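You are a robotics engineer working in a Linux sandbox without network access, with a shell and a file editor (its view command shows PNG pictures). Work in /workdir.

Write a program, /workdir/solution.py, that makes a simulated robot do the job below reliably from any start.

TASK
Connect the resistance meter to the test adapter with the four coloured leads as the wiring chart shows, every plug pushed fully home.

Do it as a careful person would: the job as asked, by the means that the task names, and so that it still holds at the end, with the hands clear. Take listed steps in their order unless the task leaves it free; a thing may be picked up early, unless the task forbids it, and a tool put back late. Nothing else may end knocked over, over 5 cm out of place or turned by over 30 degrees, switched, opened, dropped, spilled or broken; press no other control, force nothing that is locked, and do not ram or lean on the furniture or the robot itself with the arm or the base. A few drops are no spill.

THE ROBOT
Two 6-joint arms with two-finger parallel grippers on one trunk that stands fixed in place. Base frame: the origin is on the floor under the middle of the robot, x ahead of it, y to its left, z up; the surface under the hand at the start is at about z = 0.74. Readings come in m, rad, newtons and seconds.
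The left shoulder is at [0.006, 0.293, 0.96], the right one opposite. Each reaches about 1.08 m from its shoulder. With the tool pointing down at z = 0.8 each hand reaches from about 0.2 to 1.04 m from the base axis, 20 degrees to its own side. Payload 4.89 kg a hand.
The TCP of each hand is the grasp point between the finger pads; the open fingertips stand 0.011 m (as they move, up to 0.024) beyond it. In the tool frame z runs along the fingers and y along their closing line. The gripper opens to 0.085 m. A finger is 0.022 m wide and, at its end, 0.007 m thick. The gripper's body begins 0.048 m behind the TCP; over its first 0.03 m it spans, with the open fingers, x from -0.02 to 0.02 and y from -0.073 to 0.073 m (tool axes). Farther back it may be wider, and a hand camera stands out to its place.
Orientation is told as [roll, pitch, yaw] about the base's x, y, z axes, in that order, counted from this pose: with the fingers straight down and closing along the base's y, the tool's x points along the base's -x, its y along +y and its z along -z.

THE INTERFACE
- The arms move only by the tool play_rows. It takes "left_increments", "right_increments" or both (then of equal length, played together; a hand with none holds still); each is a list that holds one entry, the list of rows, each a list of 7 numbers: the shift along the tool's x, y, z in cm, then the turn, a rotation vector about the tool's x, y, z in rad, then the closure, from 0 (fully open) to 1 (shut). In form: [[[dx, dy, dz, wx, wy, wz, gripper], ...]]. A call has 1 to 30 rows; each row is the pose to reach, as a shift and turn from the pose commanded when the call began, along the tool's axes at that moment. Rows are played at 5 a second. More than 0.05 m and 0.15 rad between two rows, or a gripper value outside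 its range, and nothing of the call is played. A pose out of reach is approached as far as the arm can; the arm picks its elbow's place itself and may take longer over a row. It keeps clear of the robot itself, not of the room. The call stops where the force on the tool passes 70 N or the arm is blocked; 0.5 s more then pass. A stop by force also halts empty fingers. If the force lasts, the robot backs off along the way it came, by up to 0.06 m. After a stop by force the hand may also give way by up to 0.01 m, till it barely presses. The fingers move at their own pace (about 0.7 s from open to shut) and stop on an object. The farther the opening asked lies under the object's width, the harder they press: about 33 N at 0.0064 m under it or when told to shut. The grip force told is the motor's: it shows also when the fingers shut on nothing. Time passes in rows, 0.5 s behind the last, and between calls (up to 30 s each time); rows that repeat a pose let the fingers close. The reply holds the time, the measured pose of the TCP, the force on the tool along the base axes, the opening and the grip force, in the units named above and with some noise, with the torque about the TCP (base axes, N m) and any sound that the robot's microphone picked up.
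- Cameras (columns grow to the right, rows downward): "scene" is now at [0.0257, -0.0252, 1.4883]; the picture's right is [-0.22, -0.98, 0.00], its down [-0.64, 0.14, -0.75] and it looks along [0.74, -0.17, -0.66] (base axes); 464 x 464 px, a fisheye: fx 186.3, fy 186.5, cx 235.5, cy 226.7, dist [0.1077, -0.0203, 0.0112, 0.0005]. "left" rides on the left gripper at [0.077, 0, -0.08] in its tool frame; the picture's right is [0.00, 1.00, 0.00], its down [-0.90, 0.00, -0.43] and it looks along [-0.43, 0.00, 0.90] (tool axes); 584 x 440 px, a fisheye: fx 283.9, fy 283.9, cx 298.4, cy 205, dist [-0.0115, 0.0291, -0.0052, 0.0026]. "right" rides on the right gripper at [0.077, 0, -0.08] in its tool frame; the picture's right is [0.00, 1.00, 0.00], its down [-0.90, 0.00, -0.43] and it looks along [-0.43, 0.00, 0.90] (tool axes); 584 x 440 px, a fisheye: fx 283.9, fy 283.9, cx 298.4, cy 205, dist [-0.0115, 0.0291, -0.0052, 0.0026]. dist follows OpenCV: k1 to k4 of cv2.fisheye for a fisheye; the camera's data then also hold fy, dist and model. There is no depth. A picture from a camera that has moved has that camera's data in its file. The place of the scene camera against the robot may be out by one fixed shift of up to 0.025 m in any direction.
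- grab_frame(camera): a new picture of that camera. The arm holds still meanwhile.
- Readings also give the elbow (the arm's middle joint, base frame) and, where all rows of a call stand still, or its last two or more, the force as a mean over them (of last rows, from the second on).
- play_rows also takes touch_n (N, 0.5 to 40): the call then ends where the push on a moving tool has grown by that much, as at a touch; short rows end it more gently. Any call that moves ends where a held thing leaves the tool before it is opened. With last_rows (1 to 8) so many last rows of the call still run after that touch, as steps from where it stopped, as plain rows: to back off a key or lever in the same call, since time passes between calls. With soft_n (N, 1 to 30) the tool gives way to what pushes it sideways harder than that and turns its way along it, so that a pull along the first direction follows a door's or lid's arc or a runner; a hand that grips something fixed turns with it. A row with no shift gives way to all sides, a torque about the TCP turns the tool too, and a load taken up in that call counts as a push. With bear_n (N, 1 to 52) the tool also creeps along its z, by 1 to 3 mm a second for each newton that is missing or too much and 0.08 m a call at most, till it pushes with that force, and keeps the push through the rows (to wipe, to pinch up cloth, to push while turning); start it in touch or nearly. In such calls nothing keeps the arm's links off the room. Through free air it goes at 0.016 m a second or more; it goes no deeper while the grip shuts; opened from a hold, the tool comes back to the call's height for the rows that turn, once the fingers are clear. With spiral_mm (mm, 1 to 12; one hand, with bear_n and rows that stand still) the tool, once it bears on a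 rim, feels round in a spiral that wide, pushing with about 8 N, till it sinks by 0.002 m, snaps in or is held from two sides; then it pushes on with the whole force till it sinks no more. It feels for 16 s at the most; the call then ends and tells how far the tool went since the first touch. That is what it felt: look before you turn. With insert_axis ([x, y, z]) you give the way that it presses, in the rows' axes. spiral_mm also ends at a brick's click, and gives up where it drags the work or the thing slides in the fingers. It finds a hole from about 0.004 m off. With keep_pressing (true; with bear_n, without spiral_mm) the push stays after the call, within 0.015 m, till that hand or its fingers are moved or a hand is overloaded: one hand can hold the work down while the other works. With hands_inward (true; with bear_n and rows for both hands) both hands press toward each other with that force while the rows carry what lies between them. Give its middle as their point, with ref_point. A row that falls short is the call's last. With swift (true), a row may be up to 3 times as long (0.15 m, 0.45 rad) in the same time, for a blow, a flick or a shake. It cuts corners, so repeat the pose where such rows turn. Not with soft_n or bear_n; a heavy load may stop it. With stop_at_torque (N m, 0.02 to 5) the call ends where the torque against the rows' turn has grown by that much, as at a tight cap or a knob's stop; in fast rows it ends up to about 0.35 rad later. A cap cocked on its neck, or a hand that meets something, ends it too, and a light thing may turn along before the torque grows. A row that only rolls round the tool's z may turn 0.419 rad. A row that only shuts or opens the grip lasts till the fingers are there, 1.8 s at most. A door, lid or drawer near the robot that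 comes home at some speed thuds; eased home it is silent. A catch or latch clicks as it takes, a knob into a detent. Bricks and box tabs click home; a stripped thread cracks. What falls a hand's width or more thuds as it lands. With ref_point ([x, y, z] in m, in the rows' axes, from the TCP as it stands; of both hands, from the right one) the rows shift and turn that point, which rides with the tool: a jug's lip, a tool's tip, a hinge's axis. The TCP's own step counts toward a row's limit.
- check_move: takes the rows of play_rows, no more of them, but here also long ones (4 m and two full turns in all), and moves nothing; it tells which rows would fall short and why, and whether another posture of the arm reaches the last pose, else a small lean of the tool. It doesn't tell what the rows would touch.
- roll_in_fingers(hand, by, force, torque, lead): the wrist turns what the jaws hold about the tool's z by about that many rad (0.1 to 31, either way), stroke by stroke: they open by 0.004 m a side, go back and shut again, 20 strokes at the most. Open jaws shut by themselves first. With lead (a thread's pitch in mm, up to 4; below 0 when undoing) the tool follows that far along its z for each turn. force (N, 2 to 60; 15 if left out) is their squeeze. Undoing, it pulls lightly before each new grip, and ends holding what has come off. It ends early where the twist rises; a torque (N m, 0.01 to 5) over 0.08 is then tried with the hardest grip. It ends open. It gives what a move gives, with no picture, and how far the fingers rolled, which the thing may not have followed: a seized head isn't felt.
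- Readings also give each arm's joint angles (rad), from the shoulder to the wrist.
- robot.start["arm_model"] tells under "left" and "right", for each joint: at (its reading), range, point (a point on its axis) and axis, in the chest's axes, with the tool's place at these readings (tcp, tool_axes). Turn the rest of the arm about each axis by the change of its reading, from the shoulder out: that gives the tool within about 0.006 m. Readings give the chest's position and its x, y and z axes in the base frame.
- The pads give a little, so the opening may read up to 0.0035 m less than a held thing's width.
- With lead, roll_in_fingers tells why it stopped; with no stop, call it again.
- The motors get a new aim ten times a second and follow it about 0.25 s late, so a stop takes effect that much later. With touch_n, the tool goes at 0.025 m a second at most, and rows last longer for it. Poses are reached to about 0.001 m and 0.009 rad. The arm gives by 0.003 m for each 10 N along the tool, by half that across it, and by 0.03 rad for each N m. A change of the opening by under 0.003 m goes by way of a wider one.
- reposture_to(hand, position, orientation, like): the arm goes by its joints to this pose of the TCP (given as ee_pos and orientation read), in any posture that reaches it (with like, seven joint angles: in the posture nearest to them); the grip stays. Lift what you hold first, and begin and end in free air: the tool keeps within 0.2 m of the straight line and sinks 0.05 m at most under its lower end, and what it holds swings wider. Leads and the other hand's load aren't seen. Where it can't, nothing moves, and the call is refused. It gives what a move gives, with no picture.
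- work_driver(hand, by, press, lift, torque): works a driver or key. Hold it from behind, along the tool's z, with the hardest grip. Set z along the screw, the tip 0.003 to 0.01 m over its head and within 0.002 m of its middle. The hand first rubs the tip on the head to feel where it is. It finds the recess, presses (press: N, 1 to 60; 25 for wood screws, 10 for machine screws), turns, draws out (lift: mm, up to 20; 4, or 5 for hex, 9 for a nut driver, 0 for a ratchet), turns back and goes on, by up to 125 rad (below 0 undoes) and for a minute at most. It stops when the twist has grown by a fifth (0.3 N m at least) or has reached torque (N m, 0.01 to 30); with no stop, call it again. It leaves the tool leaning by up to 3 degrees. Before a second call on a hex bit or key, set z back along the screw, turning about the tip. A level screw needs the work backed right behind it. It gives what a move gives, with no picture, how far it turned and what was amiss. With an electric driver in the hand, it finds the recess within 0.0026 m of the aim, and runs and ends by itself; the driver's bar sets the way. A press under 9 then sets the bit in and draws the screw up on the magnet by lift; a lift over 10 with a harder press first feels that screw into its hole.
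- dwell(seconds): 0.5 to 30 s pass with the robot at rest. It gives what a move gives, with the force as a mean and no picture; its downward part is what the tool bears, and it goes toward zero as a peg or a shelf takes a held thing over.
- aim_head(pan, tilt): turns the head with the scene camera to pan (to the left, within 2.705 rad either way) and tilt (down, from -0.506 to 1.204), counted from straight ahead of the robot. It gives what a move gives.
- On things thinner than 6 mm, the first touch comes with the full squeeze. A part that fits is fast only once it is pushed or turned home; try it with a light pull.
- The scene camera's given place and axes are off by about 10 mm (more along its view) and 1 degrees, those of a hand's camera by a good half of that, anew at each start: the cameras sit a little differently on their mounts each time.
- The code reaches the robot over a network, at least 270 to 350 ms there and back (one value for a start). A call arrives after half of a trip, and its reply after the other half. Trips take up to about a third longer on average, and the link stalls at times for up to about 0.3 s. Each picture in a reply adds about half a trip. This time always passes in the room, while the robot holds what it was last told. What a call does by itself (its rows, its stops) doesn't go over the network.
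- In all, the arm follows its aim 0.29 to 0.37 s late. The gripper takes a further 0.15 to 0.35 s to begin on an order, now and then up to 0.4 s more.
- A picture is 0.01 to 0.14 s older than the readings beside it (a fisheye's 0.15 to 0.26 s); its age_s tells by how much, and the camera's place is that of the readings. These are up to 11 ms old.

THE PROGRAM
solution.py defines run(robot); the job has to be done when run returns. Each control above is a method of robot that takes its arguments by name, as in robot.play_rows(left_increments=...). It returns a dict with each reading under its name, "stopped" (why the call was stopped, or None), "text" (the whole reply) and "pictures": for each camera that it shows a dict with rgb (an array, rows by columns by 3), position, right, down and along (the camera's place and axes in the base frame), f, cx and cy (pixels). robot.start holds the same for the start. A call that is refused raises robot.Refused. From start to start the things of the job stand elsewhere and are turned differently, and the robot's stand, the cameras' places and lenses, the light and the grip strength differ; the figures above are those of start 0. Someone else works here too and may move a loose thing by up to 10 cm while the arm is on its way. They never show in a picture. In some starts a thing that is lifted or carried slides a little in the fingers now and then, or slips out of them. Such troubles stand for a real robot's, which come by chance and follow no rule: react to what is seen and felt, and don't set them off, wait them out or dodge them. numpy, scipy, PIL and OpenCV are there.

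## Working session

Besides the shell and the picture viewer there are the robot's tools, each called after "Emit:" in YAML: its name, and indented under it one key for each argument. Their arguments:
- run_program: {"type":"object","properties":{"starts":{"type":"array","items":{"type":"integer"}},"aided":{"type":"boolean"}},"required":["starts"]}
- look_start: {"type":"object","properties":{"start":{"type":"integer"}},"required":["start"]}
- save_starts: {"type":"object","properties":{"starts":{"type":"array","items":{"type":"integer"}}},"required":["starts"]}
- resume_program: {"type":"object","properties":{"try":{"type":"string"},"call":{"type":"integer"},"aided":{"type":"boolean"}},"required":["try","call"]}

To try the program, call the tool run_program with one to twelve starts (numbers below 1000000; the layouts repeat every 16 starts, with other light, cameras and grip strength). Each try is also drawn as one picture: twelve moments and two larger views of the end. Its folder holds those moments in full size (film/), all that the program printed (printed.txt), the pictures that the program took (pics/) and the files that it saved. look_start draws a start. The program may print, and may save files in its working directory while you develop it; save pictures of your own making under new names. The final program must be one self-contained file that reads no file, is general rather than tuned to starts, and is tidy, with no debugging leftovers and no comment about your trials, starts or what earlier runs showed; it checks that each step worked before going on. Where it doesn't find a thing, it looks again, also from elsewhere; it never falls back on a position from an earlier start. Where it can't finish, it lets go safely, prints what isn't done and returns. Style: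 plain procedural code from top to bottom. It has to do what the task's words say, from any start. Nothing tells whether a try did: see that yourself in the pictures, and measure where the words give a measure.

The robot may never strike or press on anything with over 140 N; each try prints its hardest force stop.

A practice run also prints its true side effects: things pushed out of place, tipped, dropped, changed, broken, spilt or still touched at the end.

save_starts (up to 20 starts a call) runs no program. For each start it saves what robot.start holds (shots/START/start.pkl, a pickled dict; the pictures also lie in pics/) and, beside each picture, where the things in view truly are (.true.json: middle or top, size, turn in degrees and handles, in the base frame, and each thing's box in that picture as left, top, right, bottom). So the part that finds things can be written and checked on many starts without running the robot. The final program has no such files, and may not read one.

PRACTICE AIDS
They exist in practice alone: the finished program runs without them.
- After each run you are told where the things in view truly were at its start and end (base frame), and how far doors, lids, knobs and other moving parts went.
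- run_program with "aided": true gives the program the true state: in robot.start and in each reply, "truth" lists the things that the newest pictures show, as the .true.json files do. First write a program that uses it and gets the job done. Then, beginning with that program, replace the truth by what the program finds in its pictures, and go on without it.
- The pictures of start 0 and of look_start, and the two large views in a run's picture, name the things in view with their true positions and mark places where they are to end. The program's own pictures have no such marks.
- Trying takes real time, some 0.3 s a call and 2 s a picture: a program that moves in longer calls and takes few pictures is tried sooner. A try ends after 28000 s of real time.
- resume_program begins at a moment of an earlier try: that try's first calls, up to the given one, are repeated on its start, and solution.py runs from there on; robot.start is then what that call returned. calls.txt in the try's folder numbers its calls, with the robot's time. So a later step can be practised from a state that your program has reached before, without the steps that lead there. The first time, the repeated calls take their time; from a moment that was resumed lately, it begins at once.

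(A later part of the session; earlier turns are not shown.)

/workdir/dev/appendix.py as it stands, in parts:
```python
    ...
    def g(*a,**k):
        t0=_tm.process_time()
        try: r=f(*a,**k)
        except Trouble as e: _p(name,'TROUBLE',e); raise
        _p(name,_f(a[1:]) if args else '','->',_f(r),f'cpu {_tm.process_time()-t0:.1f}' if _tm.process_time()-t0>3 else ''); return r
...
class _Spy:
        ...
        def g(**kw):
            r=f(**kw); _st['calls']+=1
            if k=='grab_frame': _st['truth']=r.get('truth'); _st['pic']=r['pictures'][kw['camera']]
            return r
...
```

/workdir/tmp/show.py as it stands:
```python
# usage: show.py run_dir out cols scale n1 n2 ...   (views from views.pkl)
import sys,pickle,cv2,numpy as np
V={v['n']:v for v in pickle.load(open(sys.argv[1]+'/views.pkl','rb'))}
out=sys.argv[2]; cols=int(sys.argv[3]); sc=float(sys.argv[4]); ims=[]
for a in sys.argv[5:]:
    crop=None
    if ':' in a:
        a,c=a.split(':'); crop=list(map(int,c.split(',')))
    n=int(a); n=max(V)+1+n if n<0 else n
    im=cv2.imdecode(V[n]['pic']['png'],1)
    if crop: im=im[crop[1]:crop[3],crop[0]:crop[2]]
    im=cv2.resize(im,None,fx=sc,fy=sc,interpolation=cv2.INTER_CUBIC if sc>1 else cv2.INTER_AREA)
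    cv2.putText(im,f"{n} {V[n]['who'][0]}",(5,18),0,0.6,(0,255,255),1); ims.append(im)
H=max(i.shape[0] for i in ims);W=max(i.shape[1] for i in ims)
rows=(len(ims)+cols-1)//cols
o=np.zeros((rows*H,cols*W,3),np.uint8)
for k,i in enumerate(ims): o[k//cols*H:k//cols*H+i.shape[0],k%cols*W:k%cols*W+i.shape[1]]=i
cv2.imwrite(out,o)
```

```bash
cd /workdir; grep -E "measure |free_spot|=====" runs/011_start30/log.txt | awk -F'[][ ]+' '$2>272 && $2<560' | sed 's/<black \[[^>]*> ->//; s/seated.*//' | grep -v ===== | cut -c1-150; grep -E "measure |free_spot|=====" runs/011_start27/log.txt | awk -F'[][ ]+' '$2>517 && $2<900' | sed 's/<red \[[^>]*> ->//; s/seated.*//' | grep -v ===== | cut -c1-150; python3 tmp/show.py runs/011_start30 tmp/a.png 3 1.0 30 32 34 36 41 51;  python3 tmp/show.py runs/011_start29 tmp/b.png 3 1.0 22 24 25 26 27 29
```

```text
[ 279.6 v31 c123] measure right  <black [ 697.9 -160.4  746.4] a[-92. -39.   0.] m0.03> 
[ 279.6 v31 c123] free_spot  -> ([ 685.1 -160.4  765.9], rpy[ 0.   0.  61.3]) 
[ 305.3 v33 c135] measure right  <black [ 683.7 -161.2  746.4] a[-84. -54.   0.] m0.07> 
[ 305.3 v33 c135] free_spot  -> ([ 670.1 -221.2  765.9], rpy[ 0.   0.  45.2]) 
[ 329.0 v35 c147] measure right  <black [ 672.4 -220.5  746.4] a[-93. -37.   0.] m0.16> 
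[ 329.0 v35 c147] free_spot  -> ([ 685.1 -260.5  765.9], rpy[ 0.   0.  76.9]) 
[ 365.8 v40 c166] measure right  <black [ 685.  -259.   746.4] a[-85. -53.   0.] m0.06> 
[ 365.8 v40 c166] free_spot  -> ([ 670.1 -319.   765.9], rpy[ 0.   0.  44.6]) 
[ 390.3 v42 c178] measure right  <black [ 693.7 -302.8  746.4] a[-67. -74.   0.] m0.11> 
[ 390.3 v42 c178] free_spot  -> ([ 700.1 -362.8  765.9], rpy[ 0.   0.  81.3]) 
[ 415.9 v44 c190] measure right  <black [ 711.4 -345.2  746.4] a[-50. -86.   0.] m0.11> 
[ 415.9 v44 c190] free_spot  -> ([ 700.1 -405.2  765.9], rpy[ 0.   0.  85.3]) 
[ 442.4 v46 c202] measure right  <black [ 720.7 -353.5  746.4] a[-42. -91.   0.] m0.14> 
[ 442.4 v46 c202] free_spot  -> ([ 685.1 -453.5  765.9], rpy[ 0.   0.  67.3]) 
[ 469.5 v48 c214] measure right  <black [ 728.3 -360.1  746.4] a[-45. -90.   0.] m0.13> 
[ 469.5 v48 c214] free_spot  -> ([ 668.2 -385.9  767.8], rpy[  0.  -14.3  71. ]) 
[ 495.2 v50 c226] measure right  <black [ 675.  -378.7  746.4] a[-71. -70.   0.] m0.13> 
[ 495.2 v50 c226] free_spot  -> ([ 655.1 -418.7  765.9], rpy[ 0.   0.  48.8]) 
[ 519.1 v52 c238] measure right  <black [ 684.1 -368.   746.4] a[-65. -76.   0.] m0.14> 
[ 519.1 v52 c238] free_spot  -> ([ 640.1 -348.   765.9], rpy[ 0.   0.  33.8]) 
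[ 543.4 v54 c250] measure right  <black [ 642.5 -349.   746.4] a[-80. -61.   0.] m0.19> 
[ 524.1 v45 c203] measure right  <red [ 617.7 -477.6  746.9] a[-99. -10.   0.] m0.05> 
[ 524.1 v45 c203] free_spot  -> ([ 700.4 -597.6  766.4], rpy[ 0.   0.  63.8]) 
[ 555.2 v47 c216] measure right  <red [ 703.  -597.4  746.9] a[-47. -88.   0.] m0.03> 
[ 555.2 v47 c216] free_spot  -> ([ 743.2 -651.3  768.3], rpy[  0.  -14.3  80.9]) 
[ 584.6 v49 c229] measure right  <red [ 746.5 -632.8  746.9] a[-16. -99.   0.] m0.01> 
[ 584.6 v49 c229] free_spot  -> ([ 715.4 -652.8  766.4], rpy[ 0.   0.  71.9]) 
[ 612.1 v51 c242] measure right  <red [ 718.5 -644.5  746.9] a[-32. -95.   0.] m0.02> 
[ 718.6 v59 c286] measure right  <red [ 765.4 -538.1  760.3] a[ 15. -86. -49.] m0.01> 
[ 718.6 v59 c286] free_spot  -> ([ 727.6 -547.9  763.2], rpy[  0.  -32.9 -74.8]) 
[ 753.2 v61 c299] measure right  <red [ 734.5 -566.8  752.7] a[ 12. -94. -31.] m0.01> 
[ 753.2 v61 c299] free_spot  -> ([ 701.  -580.7  765.4], rpy[  0.  -18.1 -95.8]) 
[ 779.8 v63 c311] measure right  <red [ 708.4 -575.8  751.3] a[-14. -94. -31.] m0.02> 
[ 779.8 v63 c311] free_spot  -> ([ 744.9 -609.7  765.4], rpy[ 0.  18.2 95.1]) 
[ 806.1 v65 c324] measure right  <red [ 750.9 -606.3  752.1] a[ 11. -94. -31.] m0.01> 
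[ 806.1 v65 c324] free_spot  -> ([ 730.6 -640.3  765.4], rpy[  0.  -18.  -91.3]) 
[ 833.5 v67 c337] measure right  <red [ 733.8 -607.2  752.2] a[ 17. -94. -30.] m0.01> 
[ 833.5 v67 c337] free_spot  -> ([ 686.2 -621.5  765.5], rpy[  0.  -17.2 -97.9]) 
[ 859.9 v69 c349] measure right  <red [ 698.1 -605.   749.7] a[-23. -96. -15.] m0.01> 
```

View /workdir/tmp/a.png

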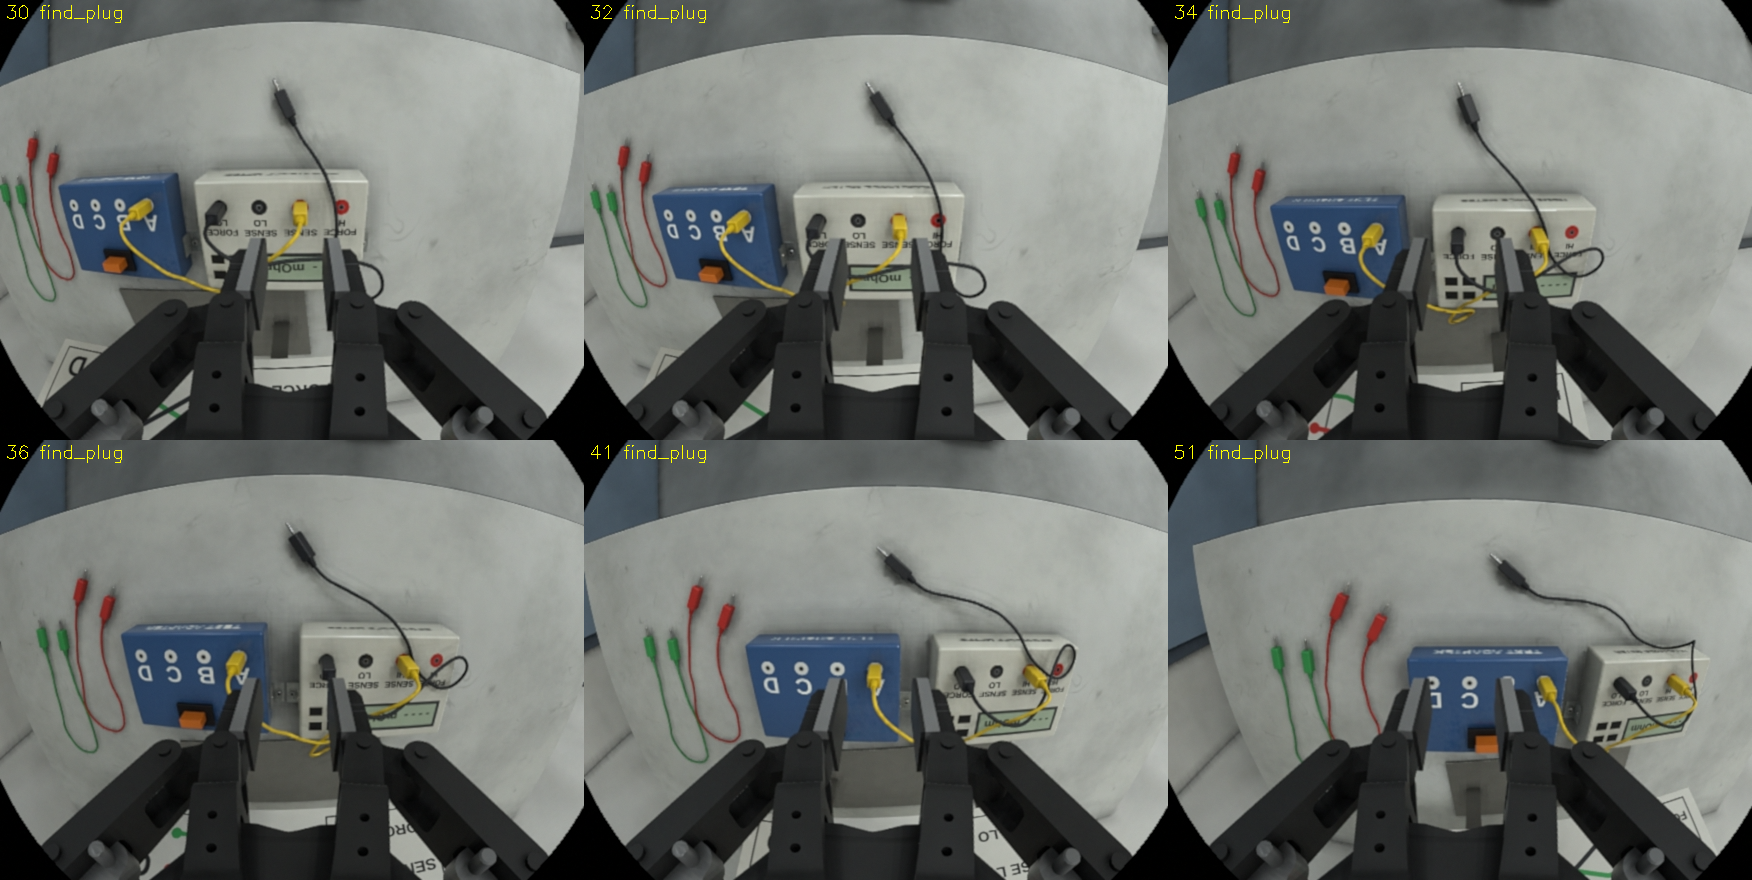

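View /workdir/tmp/b.png

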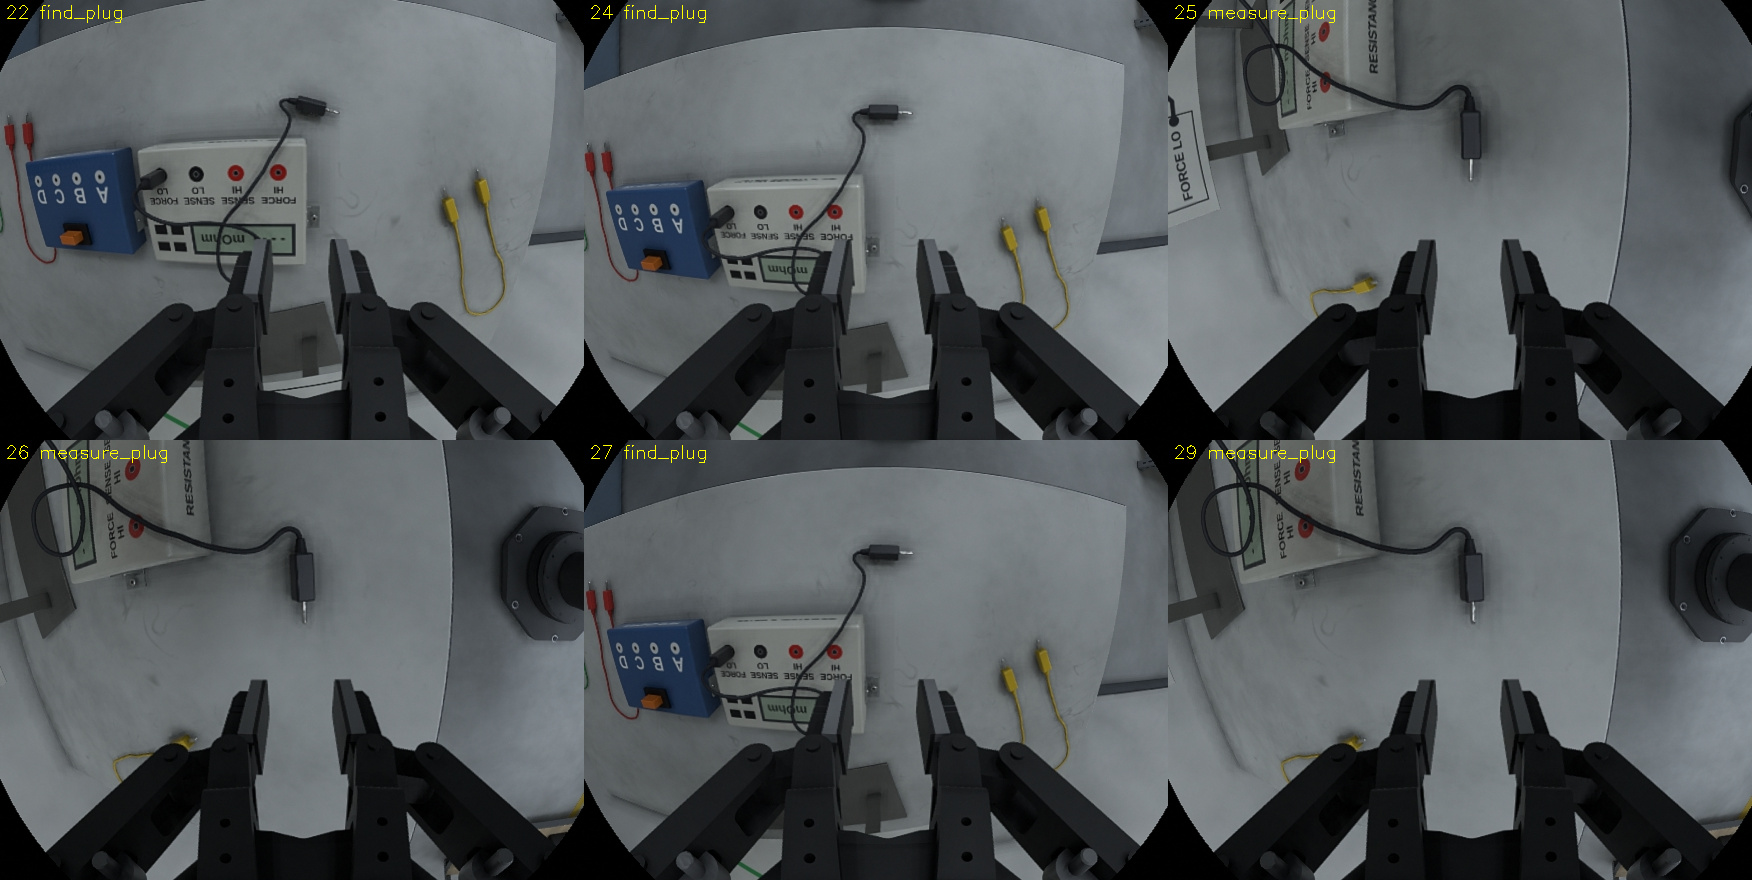

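```bash
cd /workdir; grep "measure " runs/011_start29/log.txt | grep None | cut -c1-130; for r in 011_start22 011_start17 011_start39 011_start20 010_start24 010_start23; do echo $r; grep -B7 "push_home.*False" runs/$r/log.txt | grep -E "spiral|touch_n': (20|6)|False" | sed 's/rpy\[[^]]*\])//; s/F \[.*gap [0-9.]*//; s/it sank and bears again, or is held from two sides/SANK/; s/the [a-z]* tool went since the first touch//' | cut -c1-190; done
cat > tmp/c14.py <<'E'
exec(open('/workdir/dev/lib.py').read())
import re
np.set_printoptions(precision=0,suppress=True,linewidth=200)
rows=[]
wrap=lambda a:(a+180)%360-180
for run in sorted(glob.glob('runs/009*')+glob.glob('runs/01*')):
    src=goal=None; second=False; 
    for l in open(run+'/log.txt'):
        if '===== advance' in l:
            c=l.split('advance ')[1].split()[0]; sec=("'"+c+"'") in l
        m=re.search(r'\] pick \((\w+), <(\w+) \[(.*?)\] a\[(.*?)\].*rpy\[(.*?)\]',l)
        if m: src=[np.array(g.split(),float) for g in m.groups()[2:]]; col=m.group(2); second=sec
        m=re.search(r'\] lay_down \(\w+, \(\[(.*?)\], rpy\[(.*?)\]\)\) -> None',l)
        if m: goal=[np.array(g.split(),float) for g in m.groups()]; gsrc=src; gsec=second; gcol=col
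        m=re.search(r'\] measure \w+ <.*-> <(\w+) \[(.*?)\] a\[(.*?)\]',l)
        if m and goal is not None:
            p,a=[np.array(g.split(),float) for g in m.groups()[1:]]
            h0=np.degrees(np.arctan2(gsrc[1][1],gsrc[1][0])); laid=h0+goal[1][2]-gsrc[2][2]; h1=np.degrees(np.arctan2(a[1],a[0]))
            tail=gsrc[0][:2]-1.5*gsrc[1][:2]; tr=goal[0][:2]-tail; nat=np.degrees(np.arctan2(tr[1],tr[0]))
            if np.linalg.norm(p[:2]-goal[0][:2])<110 and m.group(1)==gcol: rows.append((gsec,wrap(laid-nat),wrap(h1-laid),np.linalg.norm(goal[0][:2]-gsrc[0][:2]),np.linalg.norm(p[:2]-goal[0][:2])))
            goal=None
R=np.array(rows)
for sec in (0,1):
    print('second' if sec else 'first')
    for lo,hi in ((0,10),(10,30),(30,50),(50,180)):
        S=R[(R[:,0]==sec)&(abs(R[:,1])>=lo)&(abs(R[:,1])<hi)]
        print(' off',lo,hi,len(S),'turn back',np.sort(-S[:,2]*np.where(abs(S[:,1])>10,np.sign(S[:,1]),1)),'moved',np.sort(S[:,4]))
E
python3 tmp/c14.py
```

```text
[ 197.9 v26 c88] measure right <black [704.7 -47.4 747. ] a[12. 99.  0.] m0.20> -> None 
[ 215.9 v29 c94] measure right <black [704.7 -47.7 747. ] a[12. 99.  0.] m0.19> -> None 
[ 234.2 v32 c100] measure right <black [705.7 -47.8 747. ] a[16. 99.  0.] m0.21> -> None 
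[ 299.9 v42 c124] measure right <black [ 875.6 -498.5  747. ] a[-100.   -9.    0.] m0.23> -> None 
[ 311.4 v43 c127] measure left <black [701.8 -47.  747. ] a[  4. 100.   0.] m0.30> -> None 
[ 322.1 v44 c130] measure right <black [704.4 -51.5 747. ] a[   5. -100.    0.] m0.40> -> None 
[ 333.9 v45 c133] measure left <black [876.2 -63.  747. ] a[100.   9.   0.] m0.56> -> None 
011_start22
[ 229.0 v26 c99]    play r 11 {'touch_n': 6.0} ([ 783.7 -372.9  821.3],  err [-3.3  0.3  9.8] [ -1.7 -12.2   2.3]  row 11 (right hand): touch 
[ 233.6 v26 c100]    play r 3 spiral ([ 780.4 -372.6  831.1],  err [  1.5  -0.9 -15.2] [  0.7 -37.   -2.3]  row 3 (right hand): SANK [': [0.0017, -0.0007, -0.0148]']
[ 241.1 v26 c104]    play r 19 {'touch_n': 20.0} ([ 787.  -372.9  786.3],  err [ 0.4 -0.5 34.4] [ -4.  -14.6  -0. ]  row 8 (right hand): touch 
[ 241.1 v26 c104] push_home (right, 5) -> False 
[ 257.1 v26 c110]    play r 8 {'touch_n': 6.0} ([ 788.2 -372.9  825.6],  err [-0.1 -0.   1.4] [ 1.5 -5.  -3.5]   
[ 260.0 v26 c111]    play r 19 {'touch_n': 20.0} ([ 788.2 -372.9  789.6],  err [-0.3 -0.2 31.7] [-4.8 -9.  -2.8]  row 10 (right hand): touch 
[ 277.6 v26 c112]    play r 3 spiral ([ 787.9 -373.1  821.3],  err [-0.4 -0.8  0.1] [-21.  -16.9 -17.4]   [': [-0.0004, -0.0006, -0.0002]']
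[ 277.6 v26 c112] push_home (right, 5) -> False 
[ 294.9 v26 c119]    play r 19 {'touch_n': 20.0} ([ 788.2 -372.9  789.6],  err [-0.3  0.1 31.2] [  3.6 -14.    3.5]  row 10 (right hand): touch 
[ 303.6 v26 c120]    play r 3 spiral ([ 787.9 -372.8  820.8],  err [-0.4  1.5 -0.1] [ 26.7  -9.5 -21.3]  row 3 (right hand): SANK [': [-0.0006, 0.0014, -0.0003]']
[ 311.0 v26 c124]    play r 19 {'touch_n': 20.0} ([ 787.  -372.9  786.2],  err [ 0.3  0.1 35.1] [ 2.6 -6.6 -6.3]  row 8 (right hand): touch 
[ 311.0 v26 c124] push_home (right, 5) -> False 
011_start17
[ 263.6 v27 c110]    play r 11 {'touch_n': 6.0} ([ 784.6 -228.3  823.5],  err [-3.  -0.3 10.1] [ 0.1  5.8 -5. ]  row 9 (right hand): touch 
[ 270.3 v27 c111]    play r 3 spiral ([ 781.6 -228.6  833.6],  err [  2.   -0.2 -14.7] [ -3.6 -23.    1.5]  row 3 (right hand): SANK [': [0.0021, -0.0003, -0.0144]']
[ 277.4 v27 c115]    play r 19 {'touch_n': 20.0} ([ 787.1 -228.3  786.1],  err [ 0.3 -0.5 35. ] [ 2.1 -8.6  2.1]  row 8 (right hand): touch 
[ 277.4 v27 c115] push_home (right, 4) -> False 
011_start39
[ 383.3 v34 c156]    play r 19 {'touch_n': 20.0} ([ 783.9 -329.   788.3],  err [ 0.7  0.1 30.4] [  3.5 -12.2   3.5]  row 13 (right hand): touch 
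[ 392.3 v34 c157]    play r 3 spiral ([ 784.6 -328.9  818.7],  err [0.  0.6 0.1] [  8.2   3.7 -19.8]  row 3 (right hand): SANK [': [-0.0001, 0.0009, -0.0001]']
[ 400.3 v34 c161]    play r 19 {'touch_n': 20.0} ([ 786.7 -329.   785.1],  err [-0.6  0.  34.9] [ 0.5 -1.6 -3.5]  row 7 (right hand): touch 
[ 400.3 v34 c161] push_home (right, 4) -> False 
011_start20
[ 138.9 v19 c61]    play r 11 {'touch_n': 6.0} ([ 783.2 -231.1  831.1],  err [-3.3  0.5 10.1] [-3.3  3.8 -2.3]  row 9 (right hand): touch 
[ 156.5 v19 c62]    play r 3 spiral ([ 779.9 -230.6  841.2],  err [-2.1  5.7 -0.1] [-6.9 -3.  -9.8]   [': [-0.0022, 0.0059, -0.0001]']
[ 156.5 v19 c62] push_home (right, 3) -> False 
010_start24
[ 270.9 v30 c113]    play r 3 spiral ([ 781.7 -328.1  834. ],  err [  1.3  -0.6 -16.7] [  4.3 -55.   -0.2]  row 3 (right hand): SANK [': [0.0012, -0.0007, -0.0163]']
[ 273.4 v30 c114]    play r 19 {'touch_n': 20.0} ([ 783.  -328.7  781.3],  err [-0.3 -0.1 35.7] [ -3.7 -13.   -0.5]  row 8 (right hand): touch 
[ 280.7 v30 c118]    play r 19 {'touch_n': 20.0} ([ 786.6 -329.1  785. ],  err [ 0.2  0.2 34.6] [ 0.1 -1.6  2.1]  row 9 (right hand): touch 
[ 280.7 v30 c118] push_home (right, 4) -> False 
010_start23
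[ 548.9 v53 c231]    play r 11 {'touch_n': 6.0} ([ 782.3 -328.6  824.8],  err [ 1.9 -0.4  2.2] [  4.  -10.   -4.9]   
[ 552.0 v53 c232]    play r 19 {'touch_n': 20.0} ([ 782.3 -328.6  788.8],  err [ 1.5 -0.4 31.2] [  1.4 -21.   -3.4]  row 11 (right hand): touch 
[ 569.7 v53 c233]    play r 3 spiral ([ 783.8 -329.   820. ],  err [-0.6  1.9  0.1] [42.  23.2  9.3]   [': [-0.0012, 0.0018, -0.0002]']
[ 569.7 v53 c233] push_home (right, 4) -> False 
first
 off 0 10 43 turn back [-3. -1. -1. -1. -1. -1. -1. -1. -1. -1. -0. -0. -0. -0. -0. -0. -0. -0. -0. -0. -0. -0. -0.  0.  0.  0.  0.  0.  0.  1.  1.  1.  1.  1.  1.  1.  1.  1.  1.  2.  2.  5.  7.] moved [ 0.  0.  0.  1.  1.  1.  1.  1.  1.  1.  1.  1.  1.  1.  1.  1.  1.  1.  1.  1.  1.  2.  2.  2.  2.  2.  2.  2.  2.  2.  2.  3.  3.  3.  4.  5.  5.  6.  8.  9.  9. 14. 19.]
 off 10 30 2 turn back [ 7. 15.] moved [ 7. 12.]
 off 30 50 0 turn back [] moved []
 off 50 180 0 turn back [] moved []
second
 off 0 10 45 turn back [-21. -19. -10.  -4.  -3.  -3.  -1.  -1.  -1.  -1.  -0.  -0.  -0.  -0.  -0.  -0.   0.   0.   0.   0.   0.   0.   1.   1.   1.   1.   1.   1.   1.   2.   2.   2.   2.   2.   3.   4.   4.   4.   7.
  11.  15.  24.  27.  36. 129.] moved [  0.   0.   1.   1.   1.   1.   1.   1.   1.   1.   2.   2.   2.   2.   2.   2.   2.   3.   3.   4.   4.   5.   6.   7.   8.   9.  10.  12.  12.  12.  13.  13.  13.  13.  15.  19.  20.  20.  21.
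  24.  29.  33.  58.  87. 103.]
 off 10 30 18 turn back [-45.   1.   2.   2.   5.   7.   8.  10.  14.  18.  18.  19.  20.  21.  21.  26.  28.  34.] moved [ 1.  1.  1.  2.  2.  2.  2.  2.  3.  5.  5.  6.  8. 10. 17. 17. 21. 56.]
 off 30 50 2 turn back [28. 45.] moved [2. 2.]
 off 50 180 3 turn back [-98.  29.  32.] moved [ 3. 12. 14.]
```

```bash
cd /workdir; cat > tmp/seatviews.py <<'E'
# first post-release view of a socket in each run
import sys,pickle,cv2,numpy as np,glob
sock=int(sys.argv[1]); ims=[]
for run in sys.argv[3:]:
    for v in pickle.load(open(run+'/views.pkl','rb')):
        if v['who'][0]=='seat' and sock in v['seated']:
            im=cv2.imdecode(v['pic']['png'],1)[20:290,110:584].copy(); cv2.putText(im,f"{run[-2:]} v{v['n']}",(5,18),0,0.6,(0,255,255),2); ims.append(im); break
while len(ims)%4: ims.append(ims[0]*0)
cv2.imwrite(sys.argv[2],np.vstack([np.hstack(ims[i:i+4]) for i in range(0,len(ims),4)]))
E
python3 tmp/seatviews.py 5 tmp/a.png runs/01[01]*
```

```text
(no output)
```

View /workdir/tmp/a.png

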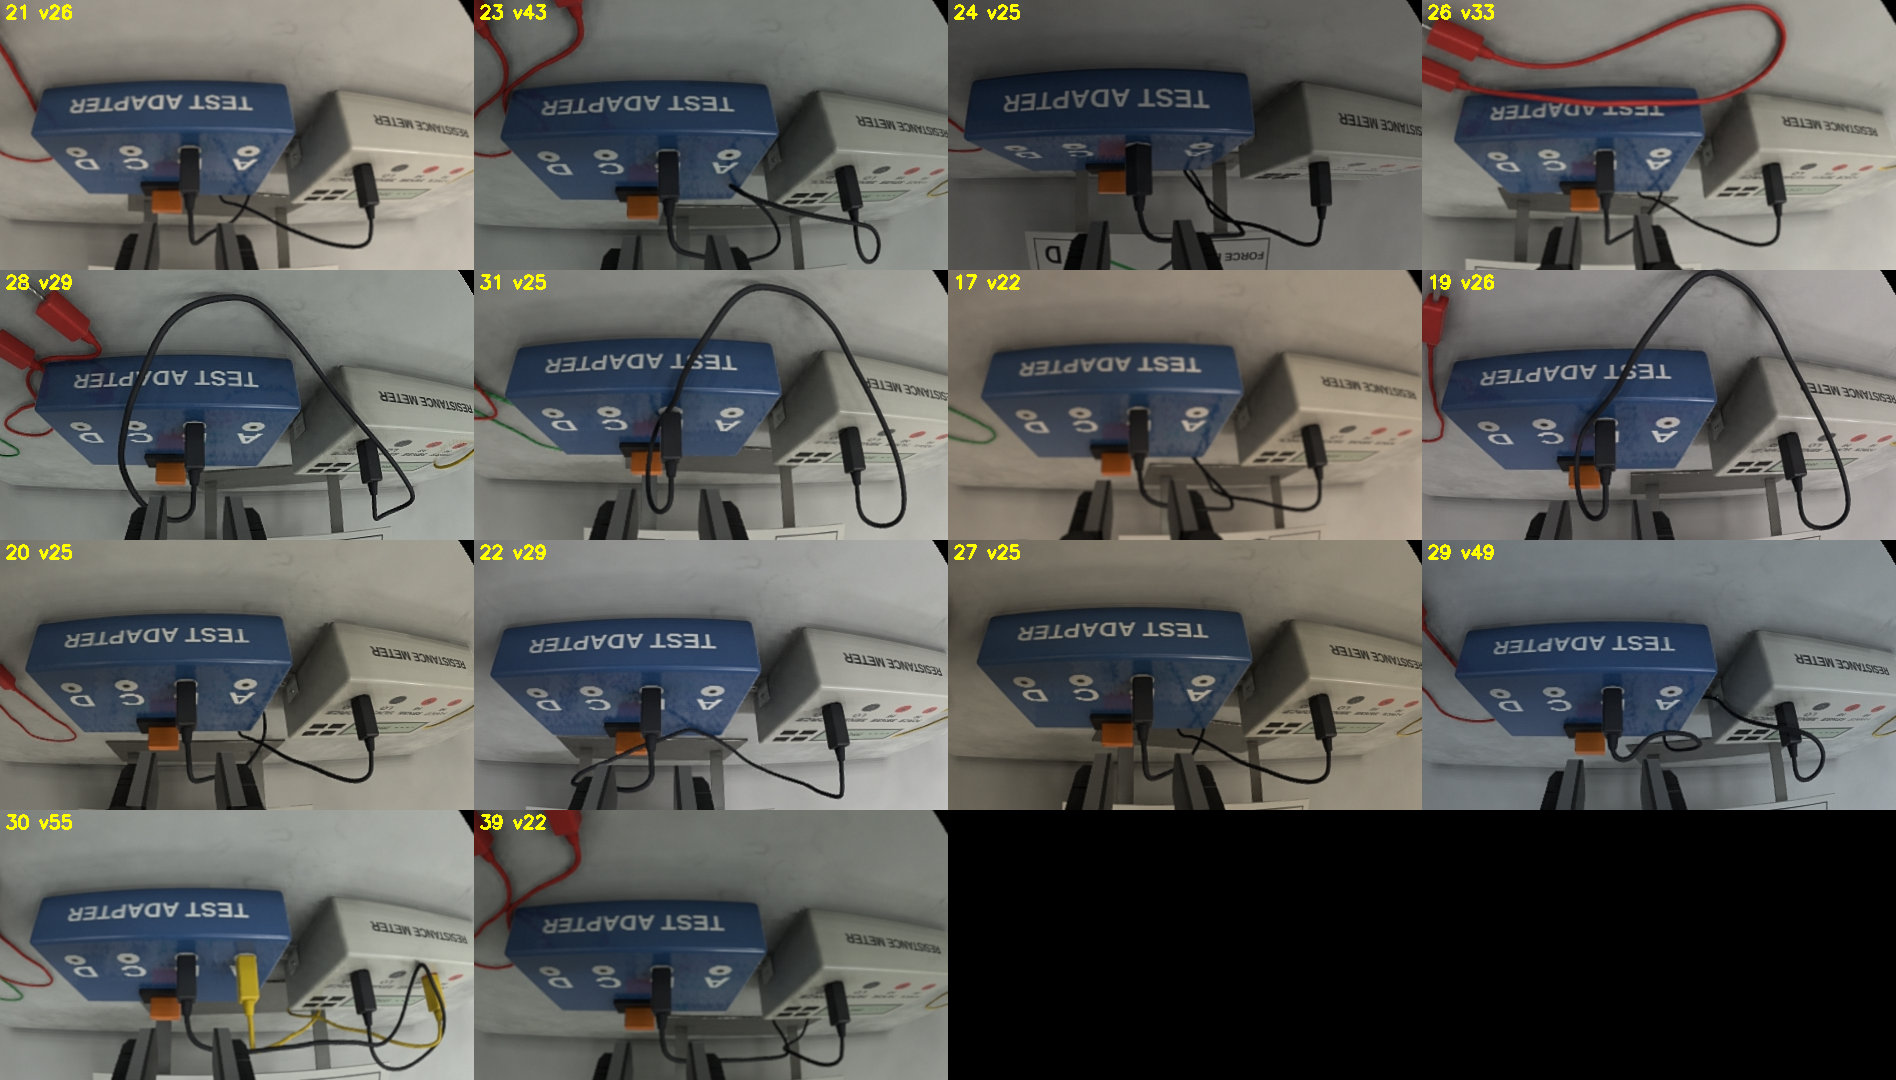

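```bash
cd /workdir && ls && wc -l src/*.py && cat build.sh && cat src/10_head.py src/20_colour.py
```

```text
__pycache__
build.sh
dev
pics
runs
shots
solution.py
src
start0
tmp
  134 src/10_head.py
   42 src/20_colour.py
  102 src/30_sockets.py
   37 src/35_chart.py
  183 src/40_plugs.py
  256 src/50_motion.py
  184 src/60_survey.py
  404 src/70_handling.py
  143 src/80_job.py
 1485 total
#!/bin/bash
cd /workdir; cat src/*.py > solution.py; [ "$1" = final ] || cat dev/appendix.py $2 >> solution.py; python3 -m py_compile solution.py && wc -l solution.py
"""Connects a resistance meter to its test adapter with four banana leads, as the wiring chart shows.

The hand cameras are calibrated on the sockets, and the wiring is read from the chart. A plug lies
flat and has to go in upright, so a hand grips it leaning about 45 degrees one way and inserts it
leaning the other way. A plug that can't be gripped so is first laid on a free spot.
"""
from functools import lru_cache
from itertools import combinations, islice, product
from types import SimpleNamespace

import cv2
import numpy as np
from scipy.optimize import least_squares, minimize
from scipy.spatial.transform import Rotation

COLOURS = ("red", "yellow", "green", "black")
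SOCKET_NAMES = ("FORCE HI", "SENSE HI", "SENSE LO", "FORCE LO", "A", "B", "C", "D")
HANDS = ("right", "left")
AHEAD, LEFTWARD, UP = np.eye(3)

# Sizes of the equipment, in metres.
PLUG_WIDTH, PLUG_LENGTH, PIN_LENGTH, SLEEVE_LENGTH = 0.014, 0.034, 0.018, 0.0094
CABLE_LENGTH = 0.46
SOCKET_PITCH, RING_RADIUS = 0.044, 0.0087
BOX_FRONT, BOX_BACK, BOX_HALF_WIDTH = 0.030, 0.110, 0.095
METER_HEIGHT, ADAPTER_HEIGHT = 0.0556, 0.0456
BENCH_FRONT, BENCH_HALF_WIDTH = 0.215, 0.55
CHART_ROW_PITCH = 0.048

# The robot.
TOOL_DOWN = np.diag([-1.0, 1.0, -1.0])
CAMERA_AT = np.array([0.077, 0.0, -0.08])
CAMERA_AXES = np.array([[0.0, 1.0, 0.0], [-0.9031, 0.0, -0.4295], [-0.4295, 0.0, 0.9031]]).T
FULL_GAP, FINGER_HALF_WIDTH = 0.085, 0.011
NOMINAL_TABLE = 0.74

# How plugs are handled: the openings for a lying and a standing one, the first lift, the working grip's leans.
OPEN_GAP, STANDING_GAP, LIFT, WORKING_LEANS = 0.03, 0.026, 0.05, np.radians([45, 35])
PUSH, HOME_TOLERANCE = 20.0, 0.0012


class Trouble(Exception):
    """A step didn't work out."""


# ---------------------------------------------------------------- geometry

def unit(v):
    return np.asarray(v, float) / np.linalg.norm(v)


def heading(angle):
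    return np.array([np.cos(angle), np.sin(angle), 0.0])


def turn(rotation_vector):
    return Rotation.from_rotvec(rotation_vector).as_matrix()


def turn_between(first, second):
    """The rotation vector from one orientation to another, in the first one's axes."""
    return Rotation.from_matrix(first.T @ second).as_rotvec()


def tool_axes(roll=0.0, pitch=0.0, yaw=0.0):
    return Rotation.from_euler("xyz", [roll, pitch, yaw]).as_matrix() @ TOOL_DOWN


# ---------------------------------------------------------------- cameras

def make_view(picture, mount):
    """A hand camera's picture with the tool's pose and the camera's pose on the calibrated mount."""
    given = np.column_stack([picture["right"], picture["down"], picture["along"]])
    axes = Rotation.from_matrix(given @ CAMERA_AXES.T).as_matrix()
    view = SimpleNamespace(rgb=np.asarray(picture["rgb"], np.float32), dist=np.asarray(picture["dist"]),
                           focal=np.array([picture["f"], picture["fy"]]),
                           centre=np.array([picture["cx"], picture["cy"]]),
                           tcp=np.asarray(picture["position"]) - axes @ CAMERA_AT, tool=axes)
    set_mount(view, mount)
    return view


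def set_mount(view, mount):
    view.eye = view.tcp + view.tool @ (CAMERA_AT + mount[:3])
    view.axes = view.tool @ turn(mount[3:]) @ CAMERA_AXES


def project(view, points):
    q = (np.asarray(points) - view.eye) @ view.axes
    radius = np.hypot(q[..., 0], q[..., 1])
    angle = np.arctan2(radius, q[..., 2])
    bent = angle * np.polyval([*view.dist[::-1], 1.0], angle ** 2)
    return view.centre + view.focal * q[..., :2] * (bent / np.maximum(radius, 1e-9))[..., None]


def sight_lines(view, pixels):
    xy = (np.asarray(pixels, float) - view.centre) / view.focal
    bent = np.maximum(np.linalg.norm(xy, axis=-1, keepdims=True), 1e-9)
    angle = bent
    for _ in range(12):
        angle = bent / np.polyval([*view.dist[::-1], 1.0], angle ** 2)
    return np.concatenate([xy / bent * np.sin(angle), np.cos(angle)], axis=-1) @ view.axes.T


def on_level(view, pixels, height):
    """Where the pixels' lines of sight meet a level plane."""
    lines = sight_lines(view, pixels)
    return view.eye + lines * ((height - view.eye[2]) / lines[..., 2:])


def sample(image, pixels):
    """The image's values at the pixels, 0 outside it."""
    pixels = np.asarray(pixels, np.float32)
    grid = pixels if pixels.ndim == 3 else pixels.reshape(1, -1, 2)
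    values = cv2.remap(image, grid[..., 0], grid[..., 1], cv2.INTER_LINEAR)
    return values.reshape(pixels.shape[:-1] + image.shape[2:])


def level_grid(centre, half_x, half_y, step):
    """Points of a level rectangle: x grows with the row, y with the column."""
    xs = np.arange(-round(half_x / step), round(half_x / step) + 1) * step
    ys = np.arange(-round(half_y / step), round(half_y / step) + 1) * step
    x, y = np.meshgrid(xs, ys, indexing="ij")
    return np.asarray(centre) + np.stack([x, y, np.zeros_like(x)], axis=-1)


def peaks(score, least, spacing):
    """(row, column) of the local maxima above a least score, the best first."""
    top = cv2.dilate(score, np.ones((spacing, spacing), np.uint8))
    rows, columns = np.nonzero((score >= top) & (score > least))
    order = np.argsort(-score[rows, columns])
    return list(zip(rows[order], columns[order]))


# ---------------------------------------------------------------- colours

def ramp(values, low, high):
    return np.clip((values - low) / (high - low), 0, 1)


def clear_of_hand(view):
    """1 where the picture shows the room, 0 on and between the fingers and on the lens's rim."""
    height, width = view.rgb.shape[:2]
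    row, column = np.mgrid[:height, :width]
    clear = (np.hypot(column - view.centre[0], row - view.centre[1]) < 1.02 * view.focal[0]).astype(np.float32)
    points = np.vstack([hand_points(OPEN_GAP), hand_points(0.0)])
    points = points[(points[:, 2] > -0.072) & (points[:, 0] < 0.04)] * [1, 1.2, 1] + [0.002, 0, 0]
    outline = cv2.convexHull(project(view, placed(points, (view.tcp, view.tool))).astype(np.int32))
    return cv2.fillConvexPoly(clear, outline, 0.0)


def bench_grey(view):
    """The colour of the grey bench, which fills most of the picture."""
    pixels = view.rgb[view.clear > 0]
    level = pixels.sum(axis=1)
    low, high = np.percentile(level, [50, 90])
    return np.median(pixels[(level >= low) & (level <= high)], axis=0)


def colour_maps(view, grey):
    """For each lead colour, how much each pixel has of it, from 0 to 1."""
    rgb = cv2.GaussianBlur(view.rgb, (0, 0), 0.6) / grey.astype(np.float32)
    hue, _, value = cv2.split(cv2.cvtColor(rgb, cv2.COLOR_RGB2HSV))
    vivid = (value - rgb.min(axis=2)) / (value + 0.06)

    def hued(middle, spread, low, high):
        off = np.abs((hue - middle + 180) % 360 - 180)
        return ramp(off, spread + 6, spread) * ramp(vivid, low, high)

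    span = int(0.035 * view.focal[0] / max(view.eye[2] - NOMINAL_TABLE, 0.12)) | 1
    surroundings = np.minimum(cv2.morphologyEx(value, cv2.MORPH_CLOSE, np.ones((span, span), np.uint8)), 1) + 0.001
    black = ramp(value / surroundings, 0.60, 0.38) * ramp(vivid, 0.40, 0.27)
    return {"red": hued(-2, 14, 0.15, 0.55), "yellow": hued(48, 12, 0.18, 0.60),
            "green": hued(135, 28, 0.12, 0.48), "black": black}
```

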